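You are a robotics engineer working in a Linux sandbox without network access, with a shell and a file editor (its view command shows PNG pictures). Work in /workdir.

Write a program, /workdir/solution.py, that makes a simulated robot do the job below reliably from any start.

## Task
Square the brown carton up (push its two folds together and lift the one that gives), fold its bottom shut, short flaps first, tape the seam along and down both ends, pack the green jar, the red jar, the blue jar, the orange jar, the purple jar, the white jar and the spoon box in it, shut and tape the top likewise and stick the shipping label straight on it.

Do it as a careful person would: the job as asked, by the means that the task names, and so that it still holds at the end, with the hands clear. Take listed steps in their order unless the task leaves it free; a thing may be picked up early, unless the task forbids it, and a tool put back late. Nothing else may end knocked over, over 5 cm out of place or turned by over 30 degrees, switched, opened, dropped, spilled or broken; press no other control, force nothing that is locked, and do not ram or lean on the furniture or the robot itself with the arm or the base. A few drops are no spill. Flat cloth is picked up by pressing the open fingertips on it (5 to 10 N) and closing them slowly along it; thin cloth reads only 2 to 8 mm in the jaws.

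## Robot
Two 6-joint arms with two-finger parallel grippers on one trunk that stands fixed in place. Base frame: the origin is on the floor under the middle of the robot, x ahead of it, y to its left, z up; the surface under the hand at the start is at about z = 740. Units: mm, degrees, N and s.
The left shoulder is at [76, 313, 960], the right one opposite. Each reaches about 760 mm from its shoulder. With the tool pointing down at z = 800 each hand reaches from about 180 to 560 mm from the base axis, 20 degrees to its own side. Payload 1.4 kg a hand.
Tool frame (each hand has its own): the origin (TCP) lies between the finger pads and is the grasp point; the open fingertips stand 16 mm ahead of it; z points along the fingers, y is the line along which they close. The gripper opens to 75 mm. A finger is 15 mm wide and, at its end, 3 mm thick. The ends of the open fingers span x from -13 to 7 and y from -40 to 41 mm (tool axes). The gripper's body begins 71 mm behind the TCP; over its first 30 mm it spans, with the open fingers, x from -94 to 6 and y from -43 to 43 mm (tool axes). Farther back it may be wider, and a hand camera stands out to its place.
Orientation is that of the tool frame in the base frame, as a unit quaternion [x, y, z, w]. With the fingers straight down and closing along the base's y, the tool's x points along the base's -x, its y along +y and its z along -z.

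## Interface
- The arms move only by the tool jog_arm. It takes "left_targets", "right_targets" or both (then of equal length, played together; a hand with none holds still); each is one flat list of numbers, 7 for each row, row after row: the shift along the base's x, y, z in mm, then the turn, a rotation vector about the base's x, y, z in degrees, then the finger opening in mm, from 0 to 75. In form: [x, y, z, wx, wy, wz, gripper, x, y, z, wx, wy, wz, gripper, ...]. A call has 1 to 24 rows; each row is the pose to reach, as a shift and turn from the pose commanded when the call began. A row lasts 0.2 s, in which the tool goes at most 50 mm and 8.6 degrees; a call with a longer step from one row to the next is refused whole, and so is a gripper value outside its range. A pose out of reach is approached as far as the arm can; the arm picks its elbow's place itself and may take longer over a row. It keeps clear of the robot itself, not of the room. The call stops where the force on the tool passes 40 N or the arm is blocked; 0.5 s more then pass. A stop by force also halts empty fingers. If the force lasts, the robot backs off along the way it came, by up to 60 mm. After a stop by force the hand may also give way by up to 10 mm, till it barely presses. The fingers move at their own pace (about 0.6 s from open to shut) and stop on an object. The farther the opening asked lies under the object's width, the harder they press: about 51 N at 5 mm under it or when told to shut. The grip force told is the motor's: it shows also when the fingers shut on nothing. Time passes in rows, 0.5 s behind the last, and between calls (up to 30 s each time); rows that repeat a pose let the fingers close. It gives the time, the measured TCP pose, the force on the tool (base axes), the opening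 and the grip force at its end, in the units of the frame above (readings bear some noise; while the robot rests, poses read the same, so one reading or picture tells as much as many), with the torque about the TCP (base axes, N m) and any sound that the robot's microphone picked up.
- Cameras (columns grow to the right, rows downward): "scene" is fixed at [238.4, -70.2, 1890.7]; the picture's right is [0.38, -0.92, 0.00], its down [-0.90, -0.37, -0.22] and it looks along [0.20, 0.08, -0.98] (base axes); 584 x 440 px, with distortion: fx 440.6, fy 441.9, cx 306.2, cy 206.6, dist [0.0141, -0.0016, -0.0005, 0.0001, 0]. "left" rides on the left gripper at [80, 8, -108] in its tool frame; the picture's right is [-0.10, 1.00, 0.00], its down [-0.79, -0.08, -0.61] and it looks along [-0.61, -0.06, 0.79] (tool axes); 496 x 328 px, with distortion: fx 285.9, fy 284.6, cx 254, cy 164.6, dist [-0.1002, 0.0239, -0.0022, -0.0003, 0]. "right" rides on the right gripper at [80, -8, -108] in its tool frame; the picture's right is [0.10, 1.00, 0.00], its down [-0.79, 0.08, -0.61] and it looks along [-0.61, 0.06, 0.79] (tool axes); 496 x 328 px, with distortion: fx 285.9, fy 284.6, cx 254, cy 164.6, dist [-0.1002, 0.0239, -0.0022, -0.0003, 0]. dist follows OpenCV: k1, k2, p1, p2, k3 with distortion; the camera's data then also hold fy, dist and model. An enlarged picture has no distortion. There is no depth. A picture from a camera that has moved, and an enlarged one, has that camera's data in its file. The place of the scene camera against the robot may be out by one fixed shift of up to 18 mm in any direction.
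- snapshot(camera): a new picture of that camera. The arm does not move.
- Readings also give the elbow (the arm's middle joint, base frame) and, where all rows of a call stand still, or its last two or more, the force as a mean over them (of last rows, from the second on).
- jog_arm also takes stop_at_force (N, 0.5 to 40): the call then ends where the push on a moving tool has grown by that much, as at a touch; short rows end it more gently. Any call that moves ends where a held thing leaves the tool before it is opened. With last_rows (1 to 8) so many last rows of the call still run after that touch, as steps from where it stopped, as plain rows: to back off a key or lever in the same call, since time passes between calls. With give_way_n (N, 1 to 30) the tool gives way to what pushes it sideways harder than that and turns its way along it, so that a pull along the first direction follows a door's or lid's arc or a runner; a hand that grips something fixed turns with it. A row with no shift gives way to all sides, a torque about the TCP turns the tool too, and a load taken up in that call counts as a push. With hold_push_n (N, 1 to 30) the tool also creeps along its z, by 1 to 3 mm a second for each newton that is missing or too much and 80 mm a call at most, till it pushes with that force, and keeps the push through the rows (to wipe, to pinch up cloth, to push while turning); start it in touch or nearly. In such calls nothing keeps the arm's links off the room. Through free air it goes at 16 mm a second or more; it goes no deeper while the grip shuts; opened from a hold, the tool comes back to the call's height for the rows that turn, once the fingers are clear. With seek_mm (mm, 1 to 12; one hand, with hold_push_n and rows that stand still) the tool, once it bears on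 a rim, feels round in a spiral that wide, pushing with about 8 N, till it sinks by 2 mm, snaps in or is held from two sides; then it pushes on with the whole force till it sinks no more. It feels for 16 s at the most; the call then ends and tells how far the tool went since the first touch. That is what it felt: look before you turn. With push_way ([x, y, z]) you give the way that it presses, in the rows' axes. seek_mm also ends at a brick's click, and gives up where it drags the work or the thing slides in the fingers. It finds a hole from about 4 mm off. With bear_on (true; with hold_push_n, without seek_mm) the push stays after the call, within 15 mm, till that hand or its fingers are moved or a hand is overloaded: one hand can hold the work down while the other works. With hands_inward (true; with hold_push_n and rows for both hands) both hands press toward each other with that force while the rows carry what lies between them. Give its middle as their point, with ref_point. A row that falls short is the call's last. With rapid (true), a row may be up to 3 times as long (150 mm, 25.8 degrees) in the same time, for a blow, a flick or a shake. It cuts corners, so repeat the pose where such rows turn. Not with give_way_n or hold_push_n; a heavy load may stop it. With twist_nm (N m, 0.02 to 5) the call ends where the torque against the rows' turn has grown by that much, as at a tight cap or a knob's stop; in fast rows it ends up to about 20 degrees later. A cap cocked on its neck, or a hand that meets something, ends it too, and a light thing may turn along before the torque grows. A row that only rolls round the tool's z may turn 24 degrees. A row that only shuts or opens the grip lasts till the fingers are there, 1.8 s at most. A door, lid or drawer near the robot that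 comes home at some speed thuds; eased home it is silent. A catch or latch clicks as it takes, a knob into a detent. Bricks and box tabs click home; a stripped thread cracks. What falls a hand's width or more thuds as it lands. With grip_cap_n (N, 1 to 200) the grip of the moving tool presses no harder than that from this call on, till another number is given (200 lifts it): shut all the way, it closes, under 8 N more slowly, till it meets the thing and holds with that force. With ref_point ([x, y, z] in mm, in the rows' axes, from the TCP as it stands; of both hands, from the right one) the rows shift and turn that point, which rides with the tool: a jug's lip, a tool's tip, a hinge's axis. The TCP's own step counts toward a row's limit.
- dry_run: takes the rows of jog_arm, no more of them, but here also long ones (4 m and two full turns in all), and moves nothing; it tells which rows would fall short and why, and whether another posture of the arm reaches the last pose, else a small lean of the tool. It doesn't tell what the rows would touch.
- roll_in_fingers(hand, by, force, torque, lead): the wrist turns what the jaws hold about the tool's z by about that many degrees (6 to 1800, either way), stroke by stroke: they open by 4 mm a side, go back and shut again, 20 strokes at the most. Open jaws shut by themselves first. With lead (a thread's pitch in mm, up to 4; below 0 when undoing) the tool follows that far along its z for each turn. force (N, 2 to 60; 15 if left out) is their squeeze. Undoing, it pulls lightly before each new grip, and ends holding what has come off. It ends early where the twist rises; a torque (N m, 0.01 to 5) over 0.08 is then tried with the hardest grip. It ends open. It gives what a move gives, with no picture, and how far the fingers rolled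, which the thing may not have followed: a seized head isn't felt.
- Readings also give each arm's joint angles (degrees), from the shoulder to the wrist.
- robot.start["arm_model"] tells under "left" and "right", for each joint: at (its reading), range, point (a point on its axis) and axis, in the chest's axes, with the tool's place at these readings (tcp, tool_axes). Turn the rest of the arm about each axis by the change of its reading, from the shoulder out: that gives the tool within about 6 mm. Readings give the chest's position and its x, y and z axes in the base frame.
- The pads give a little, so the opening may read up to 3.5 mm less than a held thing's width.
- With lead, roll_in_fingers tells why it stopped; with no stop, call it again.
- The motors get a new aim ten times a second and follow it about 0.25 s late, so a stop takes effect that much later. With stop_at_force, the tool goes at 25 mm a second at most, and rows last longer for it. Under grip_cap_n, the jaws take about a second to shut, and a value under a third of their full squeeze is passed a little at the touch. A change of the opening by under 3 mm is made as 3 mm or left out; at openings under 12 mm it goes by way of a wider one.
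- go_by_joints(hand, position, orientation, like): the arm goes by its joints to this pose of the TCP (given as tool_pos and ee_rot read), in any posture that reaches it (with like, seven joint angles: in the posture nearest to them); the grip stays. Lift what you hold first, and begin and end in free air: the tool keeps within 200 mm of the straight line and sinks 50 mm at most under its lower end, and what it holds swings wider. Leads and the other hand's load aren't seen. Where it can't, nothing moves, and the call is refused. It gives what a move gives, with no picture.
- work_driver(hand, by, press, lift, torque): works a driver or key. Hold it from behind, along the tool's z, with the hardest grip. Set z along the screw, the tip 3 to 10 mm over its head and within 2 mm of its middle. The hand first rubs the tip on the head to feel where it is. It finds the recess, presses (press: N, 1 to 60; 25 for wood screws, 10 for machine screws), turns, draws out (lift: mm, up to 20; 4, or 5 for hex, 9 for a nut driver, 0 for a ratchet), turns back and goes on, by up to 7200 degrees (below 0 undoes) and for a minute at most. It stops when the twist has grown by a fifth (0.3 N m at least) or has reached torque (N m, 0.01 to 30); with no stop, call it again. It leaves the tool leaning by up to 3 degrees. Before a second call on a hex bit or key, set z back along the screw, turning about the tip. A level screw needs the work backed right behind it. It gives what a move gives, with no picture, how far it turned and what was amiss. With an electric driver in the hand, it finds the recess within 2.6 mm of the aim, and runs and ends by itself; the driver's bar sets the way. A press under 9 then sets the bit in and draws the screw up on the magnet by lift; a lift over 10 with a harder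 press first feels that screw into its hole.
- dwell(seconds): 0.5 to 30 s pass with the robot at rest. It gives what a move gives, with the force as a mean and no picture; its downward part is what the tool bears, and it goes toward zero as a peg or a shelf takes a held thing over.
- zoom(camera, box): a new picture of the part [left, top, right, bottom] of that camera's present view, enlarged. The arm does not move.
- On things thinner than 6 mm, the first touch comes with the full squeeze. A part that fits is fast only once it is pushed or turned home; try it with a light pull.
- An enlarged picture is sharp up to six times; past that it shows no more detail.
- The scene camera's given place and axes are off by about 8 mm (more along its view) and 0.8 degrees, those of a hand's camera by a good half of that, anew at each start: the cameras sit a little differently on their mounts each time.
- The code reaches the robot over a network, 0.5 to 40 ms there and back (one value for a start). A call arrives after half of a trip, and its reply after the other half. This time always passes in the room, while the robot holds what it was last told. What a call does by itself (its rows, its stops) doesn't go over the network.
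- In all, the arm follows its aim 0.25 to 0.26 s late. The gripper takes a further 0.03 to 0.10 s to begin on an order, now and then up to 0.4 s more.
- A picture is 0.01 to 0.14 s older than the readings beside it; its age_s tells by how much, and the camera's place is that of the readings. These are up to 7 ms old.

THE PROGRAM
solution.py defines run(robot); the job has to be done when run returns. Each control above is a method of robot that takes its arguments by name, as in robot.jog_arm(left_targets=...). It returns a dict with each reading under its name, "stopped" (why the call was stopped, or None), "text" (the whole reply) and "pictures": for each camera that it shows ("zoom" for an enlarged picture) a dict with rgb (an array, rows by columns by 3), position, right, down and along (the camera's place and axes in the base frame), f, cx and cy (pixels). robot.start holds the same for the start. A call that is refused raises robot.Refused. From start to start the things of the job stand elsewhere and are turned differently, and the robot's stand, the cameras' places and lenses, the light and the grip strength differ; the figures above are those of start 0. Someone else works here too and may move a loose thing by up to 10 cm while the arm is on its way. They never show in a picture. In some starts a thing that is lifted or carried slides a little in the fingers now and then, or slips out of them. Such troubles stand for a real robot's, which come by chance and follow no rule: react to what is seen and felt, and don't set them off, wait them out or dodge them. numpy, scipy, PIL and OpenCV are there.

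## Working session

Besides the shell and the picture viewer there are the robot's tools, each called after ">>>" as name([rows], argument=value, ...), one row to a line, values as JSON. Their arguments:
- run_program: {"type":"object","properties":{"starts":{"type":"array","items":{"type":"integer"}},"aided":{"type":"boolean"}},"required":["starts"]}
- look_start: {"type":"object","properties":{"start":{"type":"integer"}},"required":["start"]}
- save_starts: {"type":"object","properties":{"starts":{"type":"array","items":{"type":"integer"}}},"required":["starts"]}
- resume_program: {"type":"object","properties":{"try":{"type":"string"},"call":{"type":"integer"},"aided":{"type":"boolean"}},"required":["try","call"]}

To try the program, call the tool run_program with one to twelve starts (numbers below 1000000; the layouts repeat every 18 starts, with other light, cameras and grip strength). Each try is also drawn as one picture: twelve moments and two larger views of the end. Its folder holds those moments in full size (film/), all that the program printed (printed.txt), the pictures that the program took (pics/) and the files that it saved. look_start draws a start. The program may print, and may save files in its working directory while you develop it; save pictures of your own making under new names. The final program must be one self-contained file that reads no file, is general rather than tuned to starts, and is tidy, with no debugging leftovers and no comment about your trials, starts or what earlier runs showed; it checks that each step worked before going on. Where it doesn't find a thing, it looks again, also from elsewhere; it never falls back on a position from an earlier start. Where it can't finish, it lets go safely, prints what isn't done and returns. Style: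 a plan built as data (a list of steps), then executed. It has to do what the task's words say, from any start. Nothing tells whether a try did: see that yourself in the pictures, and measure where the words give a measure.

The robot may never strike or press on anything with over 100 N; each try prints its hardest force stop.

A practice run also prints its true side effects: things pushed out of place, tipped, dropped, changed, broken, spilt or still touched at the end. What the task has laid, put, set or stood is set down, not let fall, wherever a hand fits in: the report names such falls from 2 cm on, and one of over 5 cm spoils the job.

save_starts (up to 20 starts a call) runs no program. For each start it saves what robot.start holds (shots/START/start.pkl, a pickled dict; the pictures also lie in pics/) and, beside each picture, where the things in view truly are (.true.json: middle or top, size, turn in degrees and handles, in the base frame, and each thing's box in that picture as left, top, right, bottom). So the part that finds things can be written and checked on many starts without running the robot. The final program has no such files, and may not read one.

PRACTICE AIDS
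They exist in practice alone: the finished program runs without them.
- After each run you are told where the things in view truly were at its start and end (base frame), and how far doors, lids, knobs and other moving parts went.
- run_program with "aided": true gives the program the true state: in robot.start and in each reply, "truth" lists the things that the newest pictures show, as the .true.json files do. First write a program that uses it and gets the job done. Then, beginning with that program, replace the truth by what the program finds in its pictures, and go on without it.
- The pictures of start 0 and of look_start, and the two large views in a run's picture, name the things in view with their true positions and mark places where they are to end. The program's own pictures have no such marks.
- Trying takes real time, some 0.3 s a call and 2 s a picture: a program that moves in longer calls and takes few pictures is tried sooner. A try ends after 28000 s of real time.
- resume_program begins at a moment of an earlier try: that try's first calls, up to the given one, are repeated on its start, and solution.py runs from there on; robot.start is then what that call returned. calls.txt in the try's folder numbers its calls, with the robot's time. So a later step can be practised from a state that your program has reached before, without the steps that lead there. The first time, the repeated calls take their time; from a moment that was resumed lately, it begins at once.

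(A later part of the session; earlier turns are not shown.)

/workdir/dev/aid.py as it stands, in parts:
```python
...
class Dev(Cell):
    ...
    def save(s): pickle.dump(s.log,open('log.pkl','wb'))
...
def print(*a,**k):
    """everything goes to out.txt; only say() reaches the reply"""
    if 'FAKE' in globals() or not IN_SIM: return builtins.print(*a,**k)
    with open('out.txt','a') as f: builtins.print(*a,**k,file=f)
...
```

View /workdir/runs/075_start126/film.png

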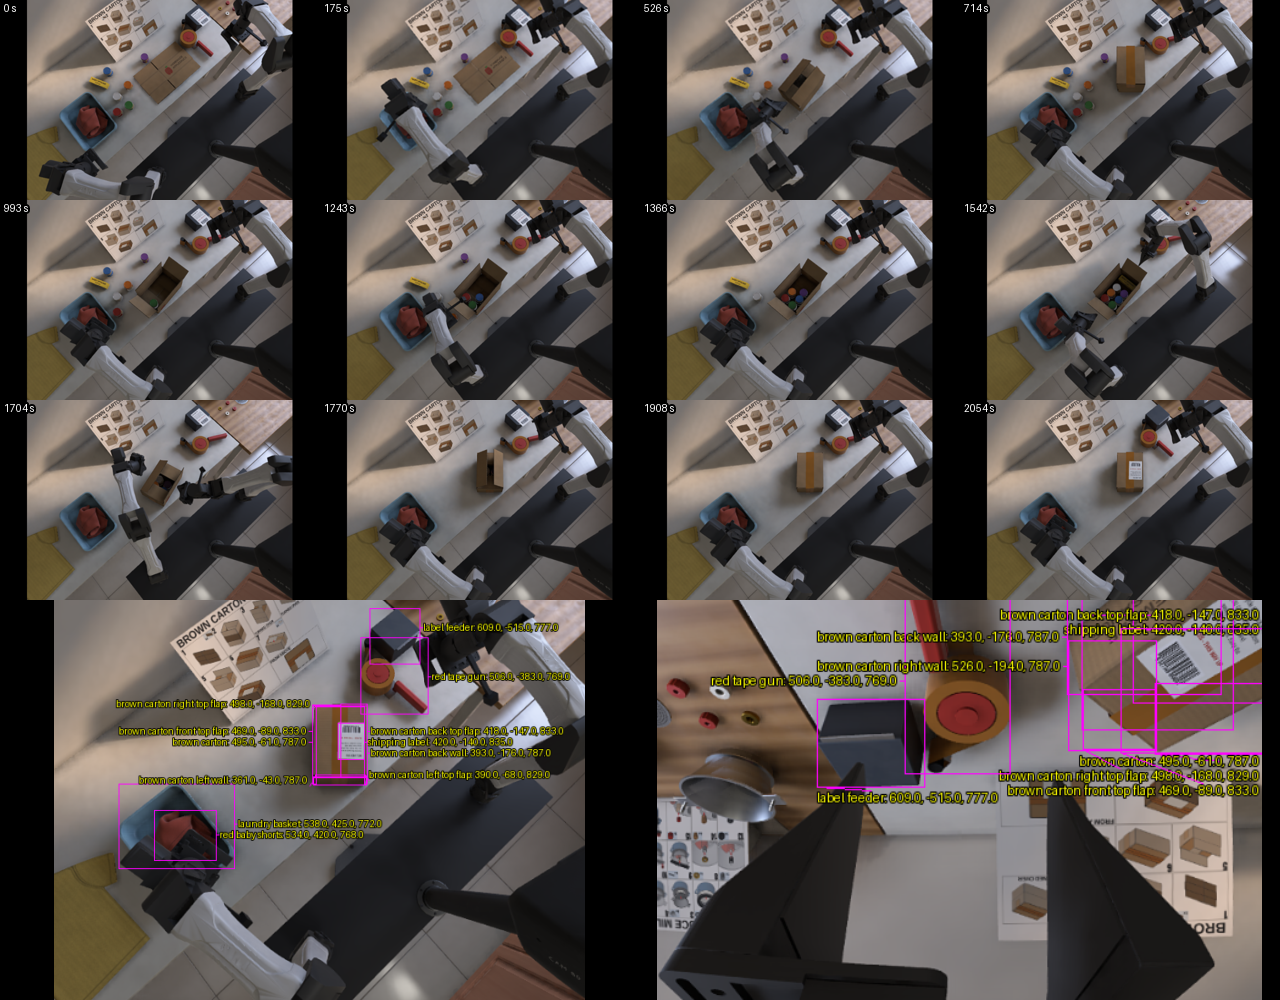

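```bash
cd /workdir; python3 -c "
from PIL import Image
im=Image.open('runs/075_start126/film.png');print(im.size)
im=Image.open('runs/075_start126/film/11_2054s.png');print(im.size)
"; cat runs/075_start139/printed.txt; sed -n 90,290p src/g_find.py
```

```text
(1280, 1000)
(640, 400)
tape the bottom: there is no room for the hands
pack the spoon box: the hand missed the spoon box
pack the spoon box: the hand missed the spoon box
pack the spoon box: the hand missed the spoon box
pack the spoon box: the hand missed the spoon box
The carton is packed, taped and labelled.
    def __init__(self, plainness, views, *more):
        super().__init__(views, *more)
        self.plainness, self.edges = np.array(plainness)[..., None], [view.edges() for view in views]

    def rims(self, numbers):
        """For each row of numbers and each panel: the length of its rims that is borne out, and that is in sight."""
        panels, _ = self.shape(*np.transpose(numbers))
        poses = np.stack(np.broadcast_arrays(*(panel.pose for panel in panels)), 1)
        halves, back = np.array([panel.half for panel in panels])[:, None], np.linalg.inv(poses)
        lines = at(poses[:, :, None, None], self.RIMS * halves[:, None])
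        local = np.float32(lines.reshape(len(poses), 1, -1, 3) @ np.swapaxes(back[..., :3, :3], -1, -2)
                           + place(back)[:, :, None])
        borne = in_sight = 0
        for view, edges in zip(self.views, self.edges):
            eye = np.float32(at(back, place(view.pose)))[:, :, None]
            behind = -local[..., 1] * np.sign(eye[..., 1])
            crossing = local + (eye - local) * (behind / (np.abs(behind) + np.abs(eye[..., 1])))[..., None]
            hidden = ((behind > 2.5) & (np.abs(crossing) < halves)[..., ::2].all(-1)).any(1)
            support, lengths = view.trace(edges, lines)
            lengths = lengths * self.plainness * ~hidden.reshape(lengths.shape)
            borne, in_sight = borne + (support * lengths).sum((-1, -2)), in_sight + lengths.sum((-1, -2))
        return borne, in_sight

    def sums(self, numbers):
        borne, in_sight = self.rims(numbers)
        return (borne - in_sight / 4).sum(-1) + super().sums(numbers) / 12


class Marked(Outline):
    """Also lays the outline of a part of the thing over that part's own colour, whose lack counts most."""

    def __init__(self, part, *more):
        super().__init__(*more)
        self.part, part.likeness = part, [np.minimum(image, 0.25) for image in part.likeness]

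    def sums(self, numbers):
        return super().sums(numbers) + 2 * self.part.sums(numbers)


def moved(pose, x, y, yaw):
    """A pose shifted over the table and turned about the upright through its origin."""
    return shift(place(pose) + vec(x, y, 0)) @ rot(Z, yaw) @ shift(-place(pose)) @ pose


def around(reach, step, yaws=(0,), more=0):
    """Starts for a search: shifts up to this far, turns, and `more` numbers that begin at 0."""
    shifts = np.arange(-(reach // step), reach // step + 1) * step
    return np.pad(np.hstack(choices(x=shifts, y=shifts, yaw=yaws)), ((0, 0), (0, more)))


LID_RADIUS, LID_HEIGHT = 22, 12


def lid_maps(views, grid, step):
    """For a level grid: how round an edge runs about each point at a lid's radius, and the tint within.

    Of many views several have to show it, since one alone may be fooled by a glare.
    """
    span = np.arange(-(26 // step), 26 // step + 1) * step
    offsets = span + 1j * span[:, None]
    ring = np.exp(-((np.abs(offsets) - LID_RADIUS) / max(1, step)) ** 2 + 2j * np.angle(offsets))
    ring, disc = ring / np.abs(ring).sum(), np.float32(np.abs(offsets) < 15)
    rounds, tints, weights = 0, 0, 1e-6
    for view in views:
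        image, seen = view.sample(view.tints() * np.float32([1, 1, 4]), grid), view.sample(view.clear, grid) > 0.99
        down, right = np.gradient(image, step, axis=(0, 1))
        edges = ((right + 1j * down) ** 2).sum(-1)
        edges = seen * edges / (np.abs(edges) + 0.02 ** 2)
        weight = cv2.filter2D(np.float32(seen), -1, np.abs(ring)) ** 4 * unit(place(view.pose) - grid)[..., 2] ** 4
        rounds = rounds + weight * (cv2.filter2D(edges.real, -1, ring.real) + cv2.filter2D(edges.imag, -1, ring.imag))
        tints = tints + weight[..., None] * cv2.filter2D(image, -1, disc / disc.sum()) * vec(1, 1, 0.25)
        weights = weights + weight
    return rounds / np.maximum(weights, 0.2 if len(views) < 5 else 1.2), tints / weights[..., None]


Found = namedtuple('Found', 'pose sure more agreement', defaults=((), 0))


def in_front(cell, name):
    """The solids that may hide a part of this thing."""
    return cell.solids('table', 'board', 'clutter', 'unknown', name)


def outline_search(cell, name, colour, shape, yaws, angles=()):
    """A search for a thing near a pose. Its shape may take angles too, which are near the given ones."""
    def search(views, near, reach=110):
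        outline = Outline(views, colour,
                          lambda x, y, yaw, *more: shape(moved(near, x, y, yaw), *map(np.add, more, angles)),
                          in_front(cell, name), np.array([0, 0, 0] + [0.15] * len(angles)))
        numbers = outline.fit(around(reach, 22, yaws, len(angles)), [12, 12, 6] + [8] * len(angles))
        agreement = outline.agreement(numbers)
        print(f'<{name} {agreement:.2f}>', end='')  #dbg
        return Found(moved(near, *numbers[:3]), agreement > 0.66, numbers[3:] + angles, agreement)
    return search


def lid_scores(cell, name, rounds, tints, grid):
    """How much each point of the grid looks like the middle of this jar's lid.

    A white one stands out less, and at the table's edge a glare on the floor may pass for it.
    """
    colour, from_edge = name.split()[0], grid[..., 0] - cell.table[0, 0]
    scores = np.minimum(rounds, rounds * likeness(tints, colour)) * (cell.inside_table(grid) > -30) * (from_edge > -8)
    return scores * np.where(from_edge > 10, 1.3, 0.9) if colour == 'white' else scores


def lies(pose):
    return pose[2, 2] < 0.5


def may_lie(cell, name):
    return name in cell.lost or name in cell.poses and lies(cell.poses[name])


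def lid_search(cell, name, views, near, reach=125):
    """A search for a standing jar."""
    grid = plane_grid(shift(place(near) + (JAR_HEIGHT - JAR_RADIUS * (1 - near[2, 2])) * Z), reach + 30, reach + 30, 1)
    scores = lid_scores(cell, name, *lid_maps(views, grid, 1), grid) * (norm(grid - grid.mean((0, 1))) < reach + 4)
    pose = shift(grid.reshape(-1, 3)[scores.argmax()] - JAR_HEIGHT * Z)
    return Found(pose, scores.max() > 0.62, agreement=scores.max())


def fallen_search(cell, name, views, near, reach=125):
    """A search for a jar that has slipped out of a hand, and may lie on its side."""
    def jar(x, y, yaw, tilt):
        middle = vec(x, y, JAR_HEIGHT / 2 + (JAR_RADIUS - JAR_HEIGHT / 2) * sin(tilt))
        return on_table(*place(near)[:2]) @ shift(middle) @ rot(Z, yaw) @ rot(Y, tilt) @ shift(0, 0, -JAR_HEIGHT / 2)

    def whole(*numbers):
        return [drum(jar(*numbers), JAR_RADIUS - 1, JAR_HEIGHT)], []

    def cap(*numbers):
        pose, neck = jar(*numbers), JAR_HEIGHT - LID_HEIGHT
        return ([drum(pose @ shift(0, 0, neck), JAR_RADIUS - 1, LID_HEIGHT)],
                [drum(pose, JAR_RADIUS - 1, neck)] if numbers[3].any() else [])

    standing, colour, masks = lid_search(cell, name, views, near, reach), name.split()[0], in_front(cell, name)
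    if standing.sure:
        return standing
    patch = Outline(views, ('sauce', colour), whole, masks)
    marked = Marked(Outline(views, colour, cap, masks), views, ('sauce', colour), whole, masks)
    middle = patch.fit(around(reach, 22, more=1), [12, 12, 0, 0], 2)
    fits = np.array([marked.fit(middle + around(8, 8, [yaw], 1) + (0, 0, 0, tilt), [4, 4, tilt / 9, 0], 3)
                     for yaw, tilt in [(0, 0), *itertools.product(range(0, 360, 45), [90])]])
    upright, lying = fits[0], fits[1:][marked.sums(fits[1:]).argmax()]
    area = 1 + sum(view.covered(map(corners, whole(*lying)[0])).sum() for view in views)
    if_upright, if_lying = (marked.sums(numbers[None])[0] / area for numbers in (upright, lying))
    print(f'<fallen {if_upright:.2f} {if_lying:.2f}>', end='')  #dbg
    if if_lying > 1.1 * if_upright and if_lying > standing.agreement:
        return Found(jar(*lying), if_lying > 0.52, agreement=if_lying)
    return standing if standing.agreement > if_upright else Found(jar(*upright), False, agreement=if_upright)


def item_search(cell, name):
    if name == SPOON_BOX:
        return outline_search(cell, name, 'yellow', lambda pose: (item_solids(name, pose), []), range(-90, 90, 30))
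    return partial(fallen_search if may_lie(cell, name) else lid_search, cell, name)


def locate(cell, name, search, guess, hands, distance):
    """Looks for a thing where it should be, again from other sides, where something like it shows, and round about."""
    guesses = [moved(guess, x, y, 0) for x, y in ((0, 0), (0, 0), (130, 0), (0, -130), (-130, 0), (0, 130))]
    earlier, hints = [], []
    for _ in range(10):
        near, views = guesses.pop(0), []
        for hand in hands:
            views.append(look(cell, hand, at(near @ inv(guess), cell.points(name)), distance, name, unlike=views + earlier))
            if hands.count(hand) == 1 or len(views) == len(hands):
                cell.go_home(hand)
        found, earlier, cell.views = search(views, near), views, views
        if found.sure and norm(place(found.pose - near)) < distance / 5:
            return found
        if found.sure or found.agreement > 0.25 and sum(norm(place(found.pose - hint)) < 20 for hint in hints) < 2:
            hints.append(found.pose)
            guesses.insert(0, found.pose)
        guesses = guesses or [guess]
    raise NotSeen(f'the {name} is not to be seen')


def sleeve_search(cell, angle):
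    return outline_search(cell, 'carton', 'card', lambda base, opened: (sleeve_solids(base, opened if angle > 10 else angle), []),
                          (-24, -12, 0, 12, 24), [angle])


def find_sleeve(cell):
    """Finds the lying sleeve, and how far it stands open."""
    def search(views, near):
        if cell.opened > FLAT_ANGLE:
            found = box_search(cell.supposed(box=near @ LYING))(views, near @ LYING)
            if found.sure and abs(found.more[0]) < 9:
                return Found(found.pose @ inv(LYING), True, [90])
        return max((sleeve_search(cell, angle)(views, near) for angle in angles), key=lambda found: found.agreement)

    angles = (FLAT_ANGLE, 35, 60, 90) if cell.opened > FLAT_ANGLE else (FLAT_ANGLE,)
    cell.scene = overview(cell)
    found = locate(cell, 'carton', search, cell.sleeve, HANDS, 400)
    cell.set_sleeve(found.pose, found.more[0])
    follow_goods(cell)


def box_search(cell):
```

```bash
cd /workdir; python3 - <<'E'
from PIL import Image, ImageDraw
import glob
import numpy as np
S=[129,130,131,134,135,136,139,140,141,143,126]
W=Image.new('RGB',(4*400,3*330))
for k,s in enumerate(S):
    f=sorted(glob.glob(f'runs/075_start{s}/film/11_*'))[0]
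    im=Image.open(f).convert('RGB')
    im=im.crop((220,10,440,192)).resize((400,330),Image.LANCZOS)
    a=np.asarray(im).astype(float); a=np.clip(a*min(2,235/np.percentile(a,99)),0,255)
    im=Image.fromarray(a.astype('uint8'))
    ImageDraw.Draw(im).text((3,3),str(s),fill=(255,0,0))
    W.paste(im,(400*(k%4),330*(k//4)))
W.save('pics/m.png')
E
sed -n 1,200p src/q_steps.py | head -260; ls runs/075_start139/pics | wc -l; tail -30 runs/075_start139/calls.txt
```

```text
# ---------------------------------------------------------------------------------------------
# Making room. What a step needs is told by a function that gives its merit in a supposed cell.
# ---------------------------------------------------------------------------------------------

Stand = namedtuple('Stand', 'x y yaw suits enough', defaults=(GOOD - 0.2,))


def make_room(cell, suits):
    """Sets those goods aside that stand in the way of a step."""
    here = suits(cell)
    if here >= FAIR:
        return
    away = movable(cell)
    wanted = min(FAIR, suits(cell.supposed(away)) - 0.3)
    expect(np.isfinite(wanted), 'there is no room for the hands', NoRoom)
    if here >= wanted:
        return
    for name in away[::-1]:
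        if suits(cell.supposed(set(away) - {name})) >= wanted:
            away.remove(name)

    def harmless(pose):
        then, before = cell.supposed(away), cell.supposed(['carton'])
        after = before.supposed()
        for supposed in (then, after):
            supposed.set_thing(name, pose)
        return (all(reach_merit(after, other) >= min(1.5, reach_merit(before, other)) for other in loose(cell))
                and suits(then) >= wanted)

    while away:
        name = away.pop()
        find_item(cell, name)
        move_item(cell, name, harmless)


def box_spots(cell, stand, tipping):
    """Free poses for the box, tipped by this angle, and their costs, which grow away from the wished stand."""
    attitude = rot(X, tipping) @ rot(Z, -heading(cell.box)) @ shift(-place(cell.box)) @ cell.box
    outline = carried(attitude, box_outline(extent(cell.upper), extent(cell.lower)))
    c = choices(x=range(300, 541, 20), y=range(-160, 161, 20), yaw=stand.yaw + np.arange(-24, 25, 8))
    spots = on_table(c.x, c.y, c.yaw)[:, 0] @ shift(0, 0, -outline[:, 2].min())
    balls = carried(spots, outline[::2])
    room = gap(balls, cell.solids('table', 'carton'))
    walls = carried(spots @ attitude, box_outline(LONG_WALL / 2, LONG_WALL / 2))
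    overhang = np.maximum(0, 8 - cell.inside_table(walls).min(-1))
    costs = (norm(vec(c.x - stand.x, c.y - stand.y, 4 * (c.yaw - stand.yaw)))[:, 0] / 400
             + np.maximum(0, 0.6 - room / 80) + overhang / 40)
    usable = (room > 12) & (overhang < 40)
    return spots[usable] @ attitude, costs[usable]


def move_merit(cell, stand, spot):
    score = stand.suits(cell.supposed(box=spot))
    return weakest(score, plan_carry(cell, spot)[0]) if np.isfinite(score) else score


def best_spot(cell, stand, tipping, suits):
    """The best pose found for the box; the longer the search, the less it asks for."""
    plans = []
    for spot, cost in itertools.islice(varied(*box_spots(cell, stand, tipping)), 150):
        plans.append((suits(spot) - cost / 2, spot))
        if top(plans)[0] > (GOOD - len(plans) / 20 if len(plans) < 36 else -np.inf):
            break
    return top(plans)


def plan_stand(cell, stand, tipping=0):
    return best_spot(cell, stand, tipping, partial(move_merit, cell, stand))


def by_way_of(cell, stand):
    """A stand half way to a good one, for a box that cannot be carried there in one go."""
    goal = best(best_spot(cell, stand, 0, lambda spot: stand.suits(cell.supposed(box=spot))))
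    middle = blend(cell.box, goal, 0.5)
    return Stand(*place(middle)[:2], heading(middle), lambda then: plan_carry(then, goal)[0])


def move_box(cell, stand, to_beat, tipping=0, clearing=True):
    """Carries the box to a stand, unless no move has more merit than `to_beat`; `clearing` lets it move goods aside."""
    score, spot = top([(to_beat, None), plan_stand(cell, stand, tipping)])
    if score < FAIR and clearing and loose(cell):
        better, spot = top([(score + 0.4, spot), plan_stand(cell.supposed(movable(cell)), stand, tipping)])
        if better > score + 0.4:
            make_room(cell, lambda then: move_merit(then, stand, spot))
    print('stand', round(to_beat, 2), round(score, 2))  #dbg
    if spot is None:
        return False
    carry(cell, spot)
    meant = cell.box
    find_box(cell)
    expect(cell.box[2, :3] @ meant[2, :3] > 0.5, 'the carton did not tip over as it should')
    return True


def wary(suits, cell):
    """The merit of a stand, which is less where the present step has gone wrong more than once."""
    near = sum(norm(place(cell.box - box)) + 3 * norm(turn_between(cell.box, box)) < 35 for box in cell.mishaps)
    return suits(cell) - 0.7 * max(0, near - 1)


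def stand_box(cell, stand):
    """Has the box stand where a step can be done."""
    stand = stand._replace(suits=partial(wary, stand.suits))
    for enough in (stand.enough, stand.enough, 0.3, 0.3, 0):
        here = stand.suits(cell)
        if here > min(enough, stand.enough):
            return
        if not move_box(cell, stand, weakest(here, 2.2) + 0.1):
            if np.isfinite(here):
                return
            half_way = by_way_of(cell.supposed(movable(cell)), stand)
            expect(move_box(cell, half_way, -np.inf), 'there is no room for the carton', NoRoom)


def tipping_merit(cell):
    """The merit of tipping the box over where it stands."""
    spots, costs = box_spots(cell, Stand(*place(cell.box)[:2], 90, None), 90)
    return plan_carry(cell, spots[costs.argmin()])[0] if len(spots) else -np.inf


def bottom_merit(cell):
    then = cell.supposed(upper=folded(cell, OVERFOLD_SHORT))
    return weakest(plan_flaps(cell, OVERFOLD_SHORT)[0], plan_flaps(then, SHUT_LONG)[0])


def item_merit(cell, name):
    return top((put.merit, None) for _, put in packing_ways(cell, name))[0]


def packing_merit(cell):
    """The merit of packing where the box stands; for the spoon box it can still be slid elsewhere."""
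    spread = cell.supposed(upper=folded(cell, SPREAD_SHORT))
    score = weakest(*(item_merit(spread, name) for name in ITEMS[1::2]), max(0.7, item_merit(spread, SPOON_BOX)))
    if np.isfinite(score):
        score += min([0] + [max(-1.2, reach_merit(spread, name) - 2) for name in loose(cell)])
        score = weakest(score, plan_flaps(cell, SPREAD_SHORT)[0], plan_flaps(spread, RAISE_SHORT)[0])
    return score


ANYWHERE = Stand(400, 0, 90, lambda cell: 2)
FOR_TIPPING = Stand(400, 0, 90, tipping_merit)
FOR_FOLDING = Stand(400, -10, 98, bottom_merit, 0.8)
FOR_SHUTTING = Stand(410, -30, 110, lambda cell: plan_flaps(cell, SHUT_LONG)[0], 0.6)
FOR_TAPING = Stand(430, -70, 146, lambda cell: plan_tape(cell)[0])
FOR_PACKING = Stand(400, 0, 98, packing_merit, 0.7)
FOR_SPREADING = Stand(400, 0, 98, lambda cell: plan_flaps(cell, SPREAD_SHORT)[0], 0.3)
FOR_RAISING = Stand(400, 0, 98, lambda cell: plan_flaps(cell, RAISE_SHORT)[0], 0.3)
FOR_TUCKING = Stand(410, -30, 110, lambda cell: plan_tuck(cell)[0])
FOR_LABELLING = Stand(420, -20, 110, lambda cell: plan_label(cell)[0])


# ---------------------------------------------------------------------------------------------
# The steps. Each ends with a look that shows whether it worked, and can be taken up again.
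# ---------------------------------------------------------------------------------------------

def squaring_merit(cell, gun=None):
    """The merit of squaring the carton; with the gun lying at this pose and the goods left out, if one is given."""
    if gun is not None:
        cell = cell.supposed(loose(cell))
        cell.set_thing(GUN, gun)
    return plan_square(cell)[0]


def square(cell):
    find_sleeve(cell)
    for _ in range(2):
        if cell.opened > 80:
            break
        if squaring_merit(cell, cell.poses[GUN]) < min(FAIR, squaring_merit(cell.supposed([GUN, *ITEMS])) - 0.3):
            find_gun(cell)
            park_gun(cell, partial(squaring_merit, cell))
        make_room(cell, squaring_merit)
        square_up(cell)
        find_sleeve(cell)
    expect(cell.opened > 80, 'the carton is not square')
    cell.set_box(cell.sleeve @ LYING)


def turn_up(cell, bottom, stand):
    """Tips the box over, away from the robot, until its bottom or its top is up."""
    while cell.box[2, 2] < 0.5 or cell.bottom_up != bottom:
        goal = stand if cell.box[2, 2] < 0.5 else FOR_TIPPING
        if not move_box(cell, goal, FAIR, 90, clearing=False):
            stand_box(cell, FOR_TIPPING)
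            expect(move_box(cell, goal, FAIR, 90, clearing=False) or move_box(cell, ANYWHERE, -np.inf, 90),
                   'there is no room to tip the carton')


def lag(cell, fold):
    """By how many degrees the flaps stand short of where a fold should leave them."""
    return max(fold.face * (fold.rest - cell.upper[side]) for side in fold.pair)


def fold_flaps(cell, fold, stand, slack=15):
    if lag(cell, fold) > slack:
        stand_box(cell, stand)
        push_flaps(cell, fold)
        find_box(cell)
    expect(lag(cell, fold) <= slack, 'the flaps did not go as far as they should')

498
1213 2743.2 s jog_arm
1214 2746.7 s jog_arm
1215 2747.8 s dwell
1216 2747.8 s snapshot
1217 2751.3 s jog_arm
1218 2753.7 s jog_arm
1219 2754.8 s dwell
1220 2754.8 s snapshot
1221 2756.9 s jog_arm
1222 2757.9 s dwell
1223 2758.0 s snapshot
1224 2760.2 s jog_arm
1225 2764.3 s jog_arm
1226 2765.4 s dwell
1227 2765.4 s snapshot
1228 2767.4 s jog_arm
1229 2769.0 s jog_arm
1230 2771.2 s jog_arm
1231 2776.8 s jog_arm
1232 2777.9 s jog_arm
1233 2780.3 s jog_arm
1234 2781.7 s jog_arm
1235 2783.2 s jog_arm
1236 2786.7 s jog_arm
1237 2787.7 s dwell
1238 2787.8 s snapshot
1239 2789.3 s jog_arm
1240 2790.3 s dwell
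1241 2790.3 s snapshot
1242 2793.8 s jog_arm
```

View /workdir/pics/m.png

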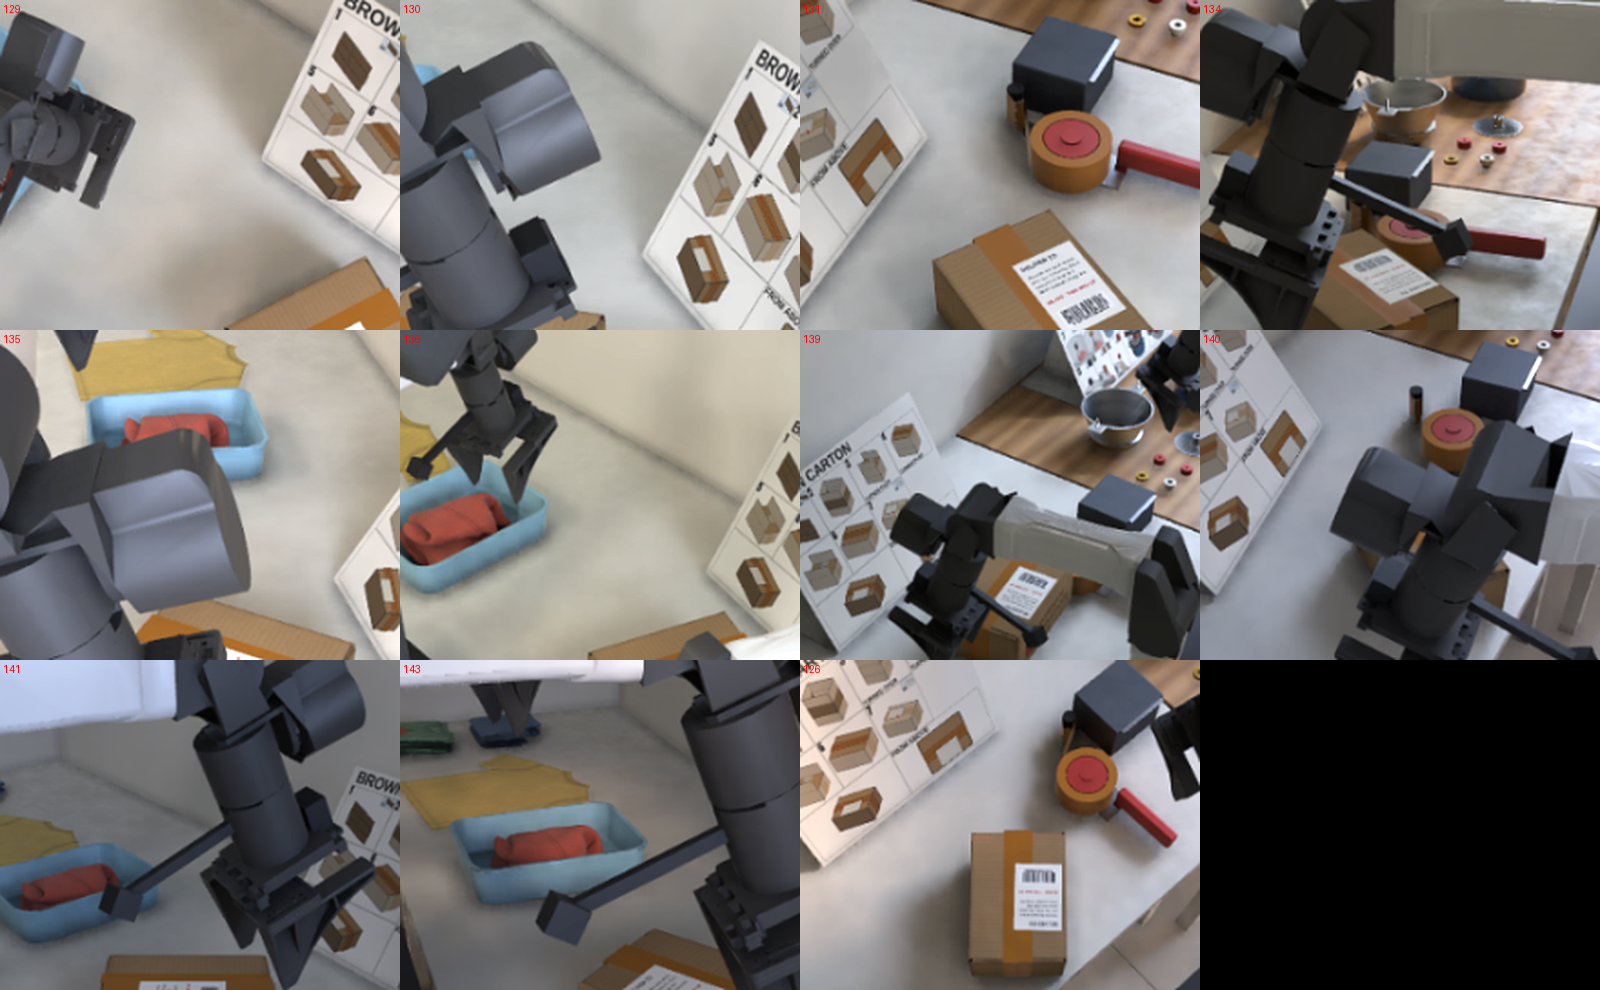

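```bash
cd /workdir; python3 - <<'E'
from PIL import Image, ImageDraw
import glob
import numpy as np
for n,S in enumerate([[129,130,131,134,135],[136,139,140,143]]):
    W=Image.new('RGB',(1280,400*len(S)))
    for k,s in enumerate(S):
        im=Image.open(f'runs/075_start{s}/film.png').convert('RGB').crop((0,600,1280,1000))
        ImageDraw.Draw(im).text((3,3),str(s),fill=(255,0,0))
        W.paste(im,(0,400*k))
    W.save(f'pics/m{n}.png')
E
ls runs/075_start129/pics | tail -12
```

```text
939_right.json
939_right.png
942_right.json
942_right.png
946_right.json
946_right.png
951_scene.json
951_scene.png
995_scene.json
995_scene.png
998_left.json
998_left.png
```

View /workdir/pics/m0.png

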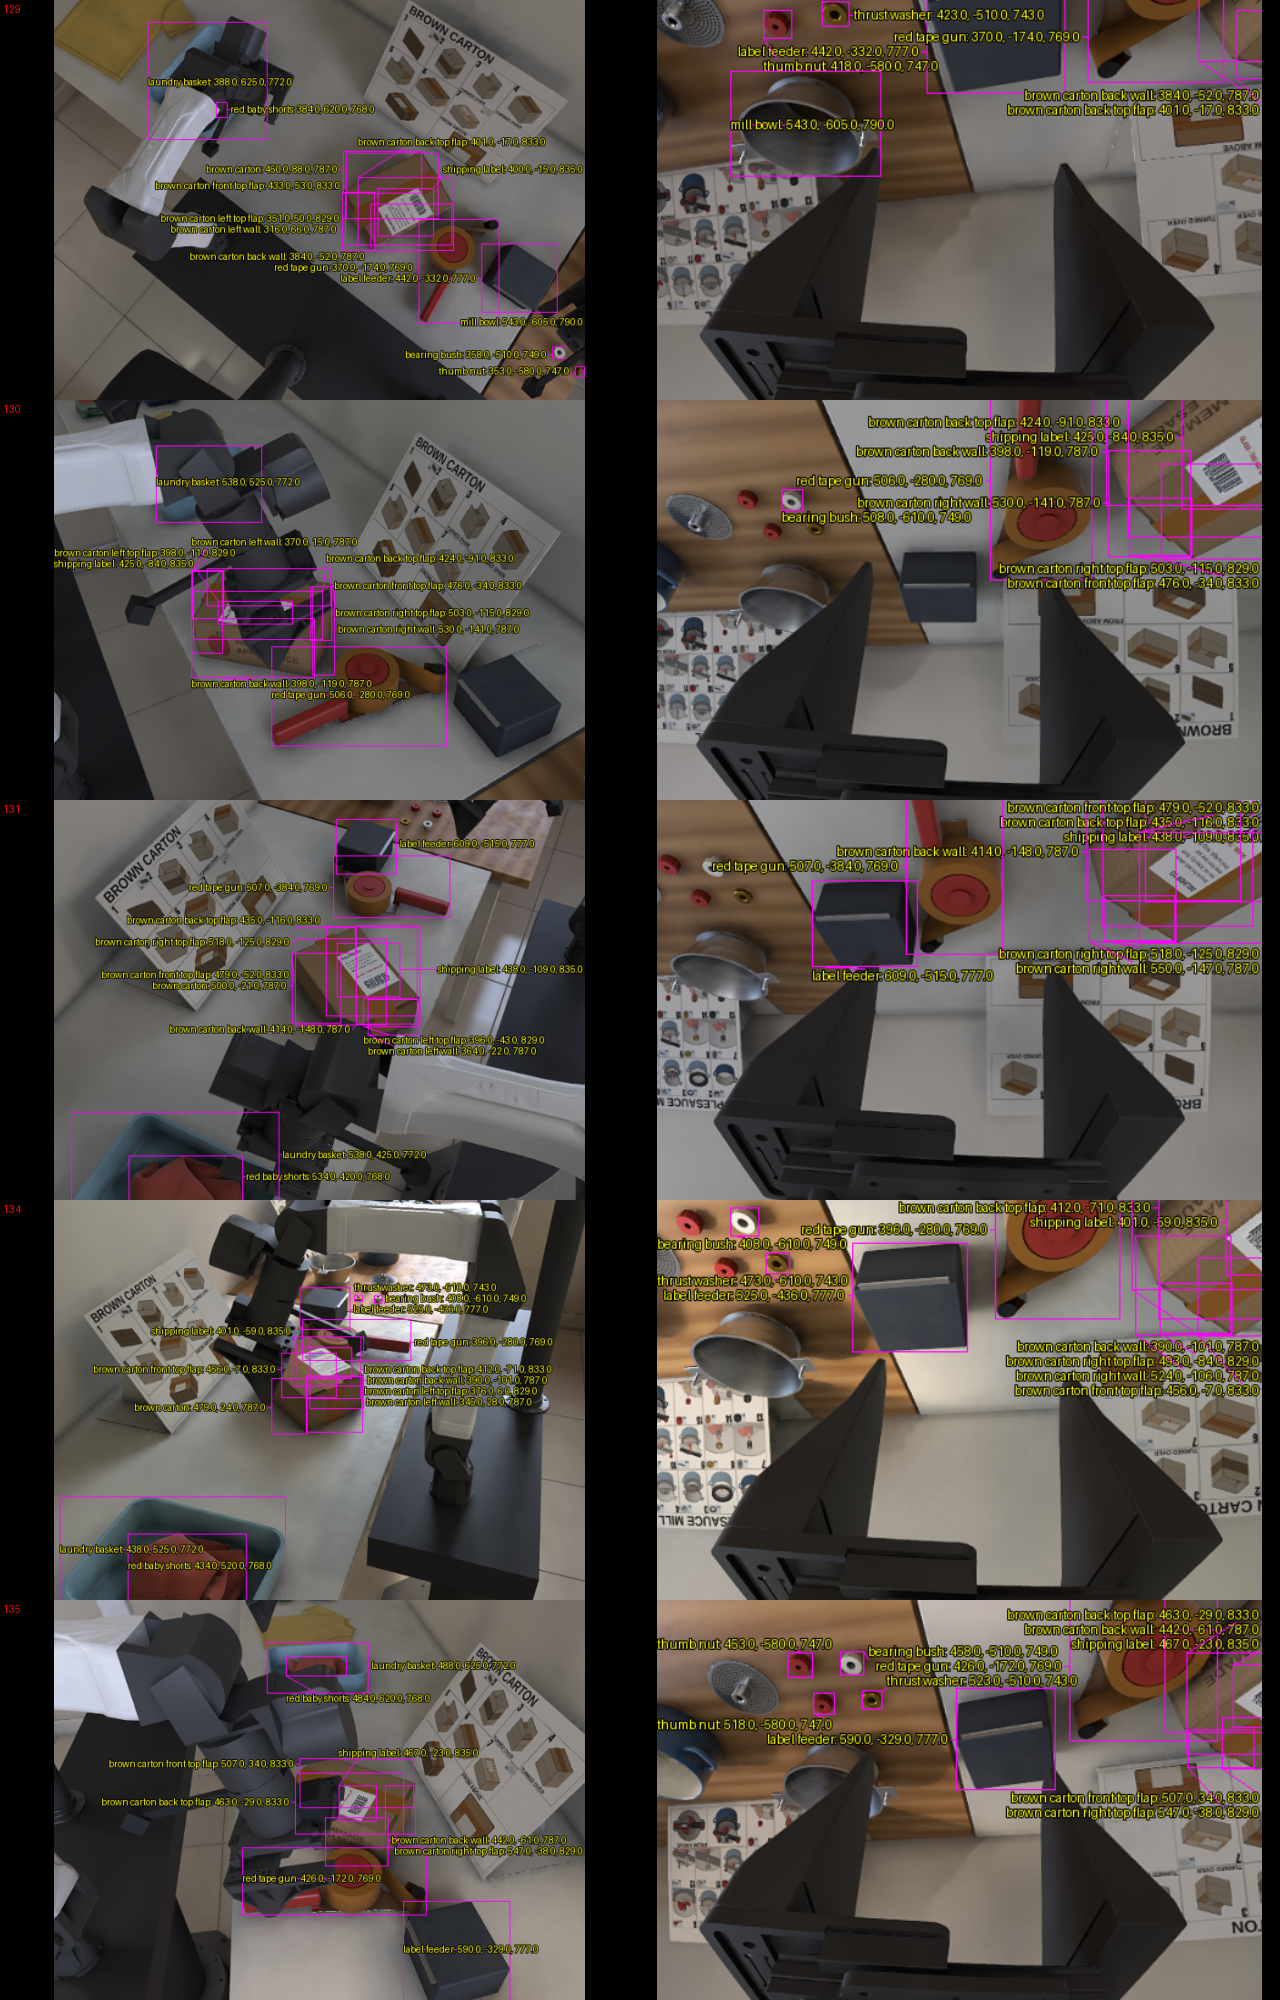

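```bash
cd /workdir; cat src/r_plan.py; sed -n 200,420p src/q_steps.py; grep -n "def go_home" -A25 src/*.py; tail -8 runs/075_start130/calls.txt
```

```text
# ---------------------------------------------------------------------------------------------
# The plan, and carrying it out
# ---------------------------------------------------------------------------------------------

Step = namedtuple('Step', 'name action arguments', defaults=((),))
PLAN = [
    Step('measure the arms against the carton and the board', calibrate),
    Step('find the things on the table', survey),
    Step('feel the height of the table', feel_table),
    Step('square the carton up', square),
    Step('stand it bottom up', turn_up, (True, FOR_FOLDING)),
    Step('fold the bottom shut', fold_bottom),
    Step('tape the bottom', tape_seam),
    Step('turn it right side up', turn_up, (False, FOR_PACKING)),
    Step('spread the short top flaps', spread_top),
    *(Step(f'pack the {name}', pack, (name,)) for name in ITEMS),
    Step('raise the short top flaps', fold_flaps, (RAISE_SHORT, FOR_RAISING)),
    Step('fold the top shut', fold_top),
    Step('tape the top', tape_seam),
    Step('stick the label on', label_box),
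    Step('put the tape gun back', return_gun),
]
TRIES = 8


def let_go(cell, keep=None):
    """After trouble: sets down what the hands hold, except the thing `keep`, and takes them out of the way."""
    for arm in cell.arms.values():
        arm.aim, arm.force, arm.contact = arm.pose, np.zeros(3), TIP * Z
    for hand, arm in cell.arms.items():
        opening = arm.opening if arm.load.name else min(arm.width + 8, 75)
        with suppress(Trouble):
            cell.move(speed=12, **{hand: [Aim(None, opening), Aim(shift(0, 0, 30) @ arm.aim @ shift(0, 0, -15))]})
    for hand in sorted(HANDS, key=lambda hand: bool(cell.arms[hand].load.name)):
        if cell.arms[hand].load.name not in (None, keep):
            put_back(cell, hand)
        cell.go_home(hand)


def start_over(cell):
    """After trouble: frees the hands, and looks again at the box and at the goods that were near them."""
    spots = np.array([place(arm.pose) for arm in cell.arms.values()])
    let_go(cell, keep=LABEL)
    if cell.box is not None:
        find_box(cell)
    for name in loose(cell):
        if norm(place(cell.poses[name]) - spots).min() < 150 and 'unknown' not in cell.things:
            with suppress(Trouble):
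                find_item(cell, name)


def attempt(cell, step):
    """Tries a step several times, and tells whether it worked."""
    cell.mishaps = []
    for number in range(TRIES):
        try:
            if number:
                start_over(cell)
            step.action(cell, *step.arguments)
            return True
        except Exception as trouble:
            print(f'{step.name}: {trouble}')
            cell.mishaps += [] if cell.box is None else [cell.box]
            cell.troubled()  #dbg
    return False


def run(robot):
    cell = Cell(robot)
    for number, step in enumerate(PLAN):
        if not attempt(cell, step):
            attempt(cell, Step('let go', let_go))
            print('Not done:', '; '.join(step.name for step in PLAN[number:]))
            return
    print('The carton is packed, taped and labelled.')


def long_flaps_open(cell):
    return max(cell.upper[side] for side in LONG_FLAPS) < 28


def fold_bottom(cell):
    if long_flaps_open(cell):
        fold_flaps(cell, OVERFOLD_SHORT, FOR_FOLDING, 7)
    fold_flaps(cell, SHUT_LONG, FOR_SHUTTING)


def tape_seam(cell):
    if cell.bottom_up not in cell.taped:
        stand_box(cell, FOR_TAPING)
        find_gun(cell)
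        if gun_access(cell, cell.poses[GUN], TAPE_GRASP) < 0.3:
            park_gun(cell, lambda pose: min(0.3, gun_access(cell, pose, TAPE_GRASP)))
        take_gun(cell, TAPE_GRASP)
        tape(cell)
        lay_gun(cell, cell.poses[GUN])
        cell.go_home('right')
        find_box(cell)
    if not tape_shows(cell):
        cell.taped.remove(cell.bottom_up)
        cell.or_else = [cell.supposed(upper=folded(cell, SHUT_LONG))]
        raise Trouble('the tape does not lie on the seam')


def shade_merit(cell):
    """The merit of the room between the goods and what the spread flaps will cover."""
    shade = block(cell.box, (-LONG / 2 - 62, -SHORT / 2, -100), (LONG / 2 + 62, SHORT / 2, 100))
    return min([2] + [0.8 + gap(carried(cell.poses[name], item_balls(name)), [shade]) / 25 for name in loose(cell)])


def spread_top(cell):
    if lag(cell, SPREAD_SHORT) > 15:
        stand_box(cell, FOR_PACKING)
        with suppress(NoRoom):
            make_room(cell, shade_merit)
    fold_flaps(cell, SPREAD_SHORT, FOR_SPREADING)


def pack(cell, name):
    """Packs one item. If the box stands badly and its spread flaps leave no hold, they are raised to move it."""
    make_room(cell, lambda then: reach_merit(then.supposed(['carton']), name))
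    try:
        stand_box(cell, FOR_PACKING._replace(suits=lambda then: min(item_merit(then, name), reach_merit(then, name))))
    except NoRoom:
        fold_flaps(cell, RAISE_SHORT, FOR_RAISING)
        spread_top(cell)
    find_item(cell, name)
    if norm(place(cell.poses[name] - packed_pose(cell, name))) > 30:
        pack_item(cell, name)
        find_box(cell)
        expect(shows_packed(cell, name), f'the {name} does not show in the carton')
    cell.packed[name] = planned_seat(name)
    del cell.things[name]
    follow_packed(cell)
    pack_rep(cell)  #dbg


def fold_top(cell):
    if long_flaps_open(cell):
        stand_box(cell, FOR_TUCKING)
        tuck_flaps(cell)
        find_box(cell)
    expect(lag(cell, TUCK_SHORT) < 30 and not long_flaps_open(cell), 'the short flaps are not under a long one')
    fold_flaps(cell, SHUT_LONG, FOR_SHUTTING)


def label_box(cell):
    if cell.arms['right'].load.name != LABEL and not label_shows(cell, *label_goals(cell.box)):
        stand_box(cell, FOR_LABELLING)
        find_label(cell)
        expect(label_shows(cell, cell.poses[FEEDER]), 'there is no label on the feeder')
        take_label(cell)
    if cell.arms['right'].load.name == LABEL:
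        stick_label(cell)
        find_box(cell)
    expect(label_shows(cell, *label_goals(cell.box)), 'the label does not show on the lid')


def return_gun(cell):
    stand_box(cell, ANYWHERE._replace(suits=lambda then: 1 + gun_access(then, cell.gun_home, TURN_GRASP)))
    find_gun(cell)
    take_gun(cell, TURN_GRASP)
    lay_gun(cell, cell.gun_home)
    find_gun(cell)
    expect(norm(place(cell.poses[GUN] - cell.gun_home)) < 20, 'the tape gun is not back in its place')


src/c_motion.py:321:    def go_home(self, *hands):
src/c_motion.py-322-        for hand in hands:
src/c_motion.py-323-            self.arms[hand].contact = TIP * Z
src/c_motion.py-324-            self.travel(hand, self.arms[hand].pose_for(HOME))
src/c_motion.py-325-            if self.arms[hand].stopped:
src/c_motion.py-326-                self.renew_command(hand)
src/c_motion.py-327-
src/c_motion.py-328-    def renew_command(self, hand):
src/c_motion.py-329-        """Gives the command as a whole pose: rows only tell changes, and a stop leaves it in doubt."""
src/c_motion.py-330-        arm = self.arms[hand]
src/c_motion.py-331-        before = place(arm.reading - arm.command), turn_between(arm.command, arm.reading)  #dbg
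src/c_motion.py-332-        self.call('go_by_joints', hand=hand, position=place(arm.command).tolist(),
src/c_motion.py-333-                  orientation=Rotation.from_matrix(arm.command[:3, :3]).as_quat().tolist(),
src/c_motion.py-334-                  like=np.insert(arm.joints, 2, 0).tolist())
src/c_motion.py-335-        print('renewed', hand, *before, place(arm.reading - arm.command), turn_between(arm.command, arm.reading))  #dbg
src/c_motion.py-336-        arm.stopped = False
src/c_motion.py-337-
src/c_motion.py-338-
src/c_motion.py-339-def scatter(nodes, count):
src/c_motion.py-340-    """These joint-space nodes, with more of them round the first two and between those and the home posture."""
src/c_motion.py-341-    middles = np.array([nodes[0], nodes[1], *[(nodes[0] + nodes[1] + HOME) / 3] * 3, (nodes[0] + nodes[1]) / 2])
src/c_motion.py-342-    spread = np.random.default_rng(0).normal(0, vec(10, 10, 25, 25, 25, 15)[:, None], (count, 6, 6))
src/c_motion.py-343-    return np.vstack([nodes, *(middles + spread)])
src/c_motion.py-344-
src/c_motion.py-345-
src/c_motion.py-346-def find_way(nodes, clearance, wanted):
984 2027.2 s jog_arm
985 2030.7 s jog_arm
986 2031.8 s dwell
987 2031.8 s snapshot
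988 2034.0 s jog_arm
989 2035.0 s dwell
990 2035.1 s snapshot
991 2038.1 s jog_arm
```

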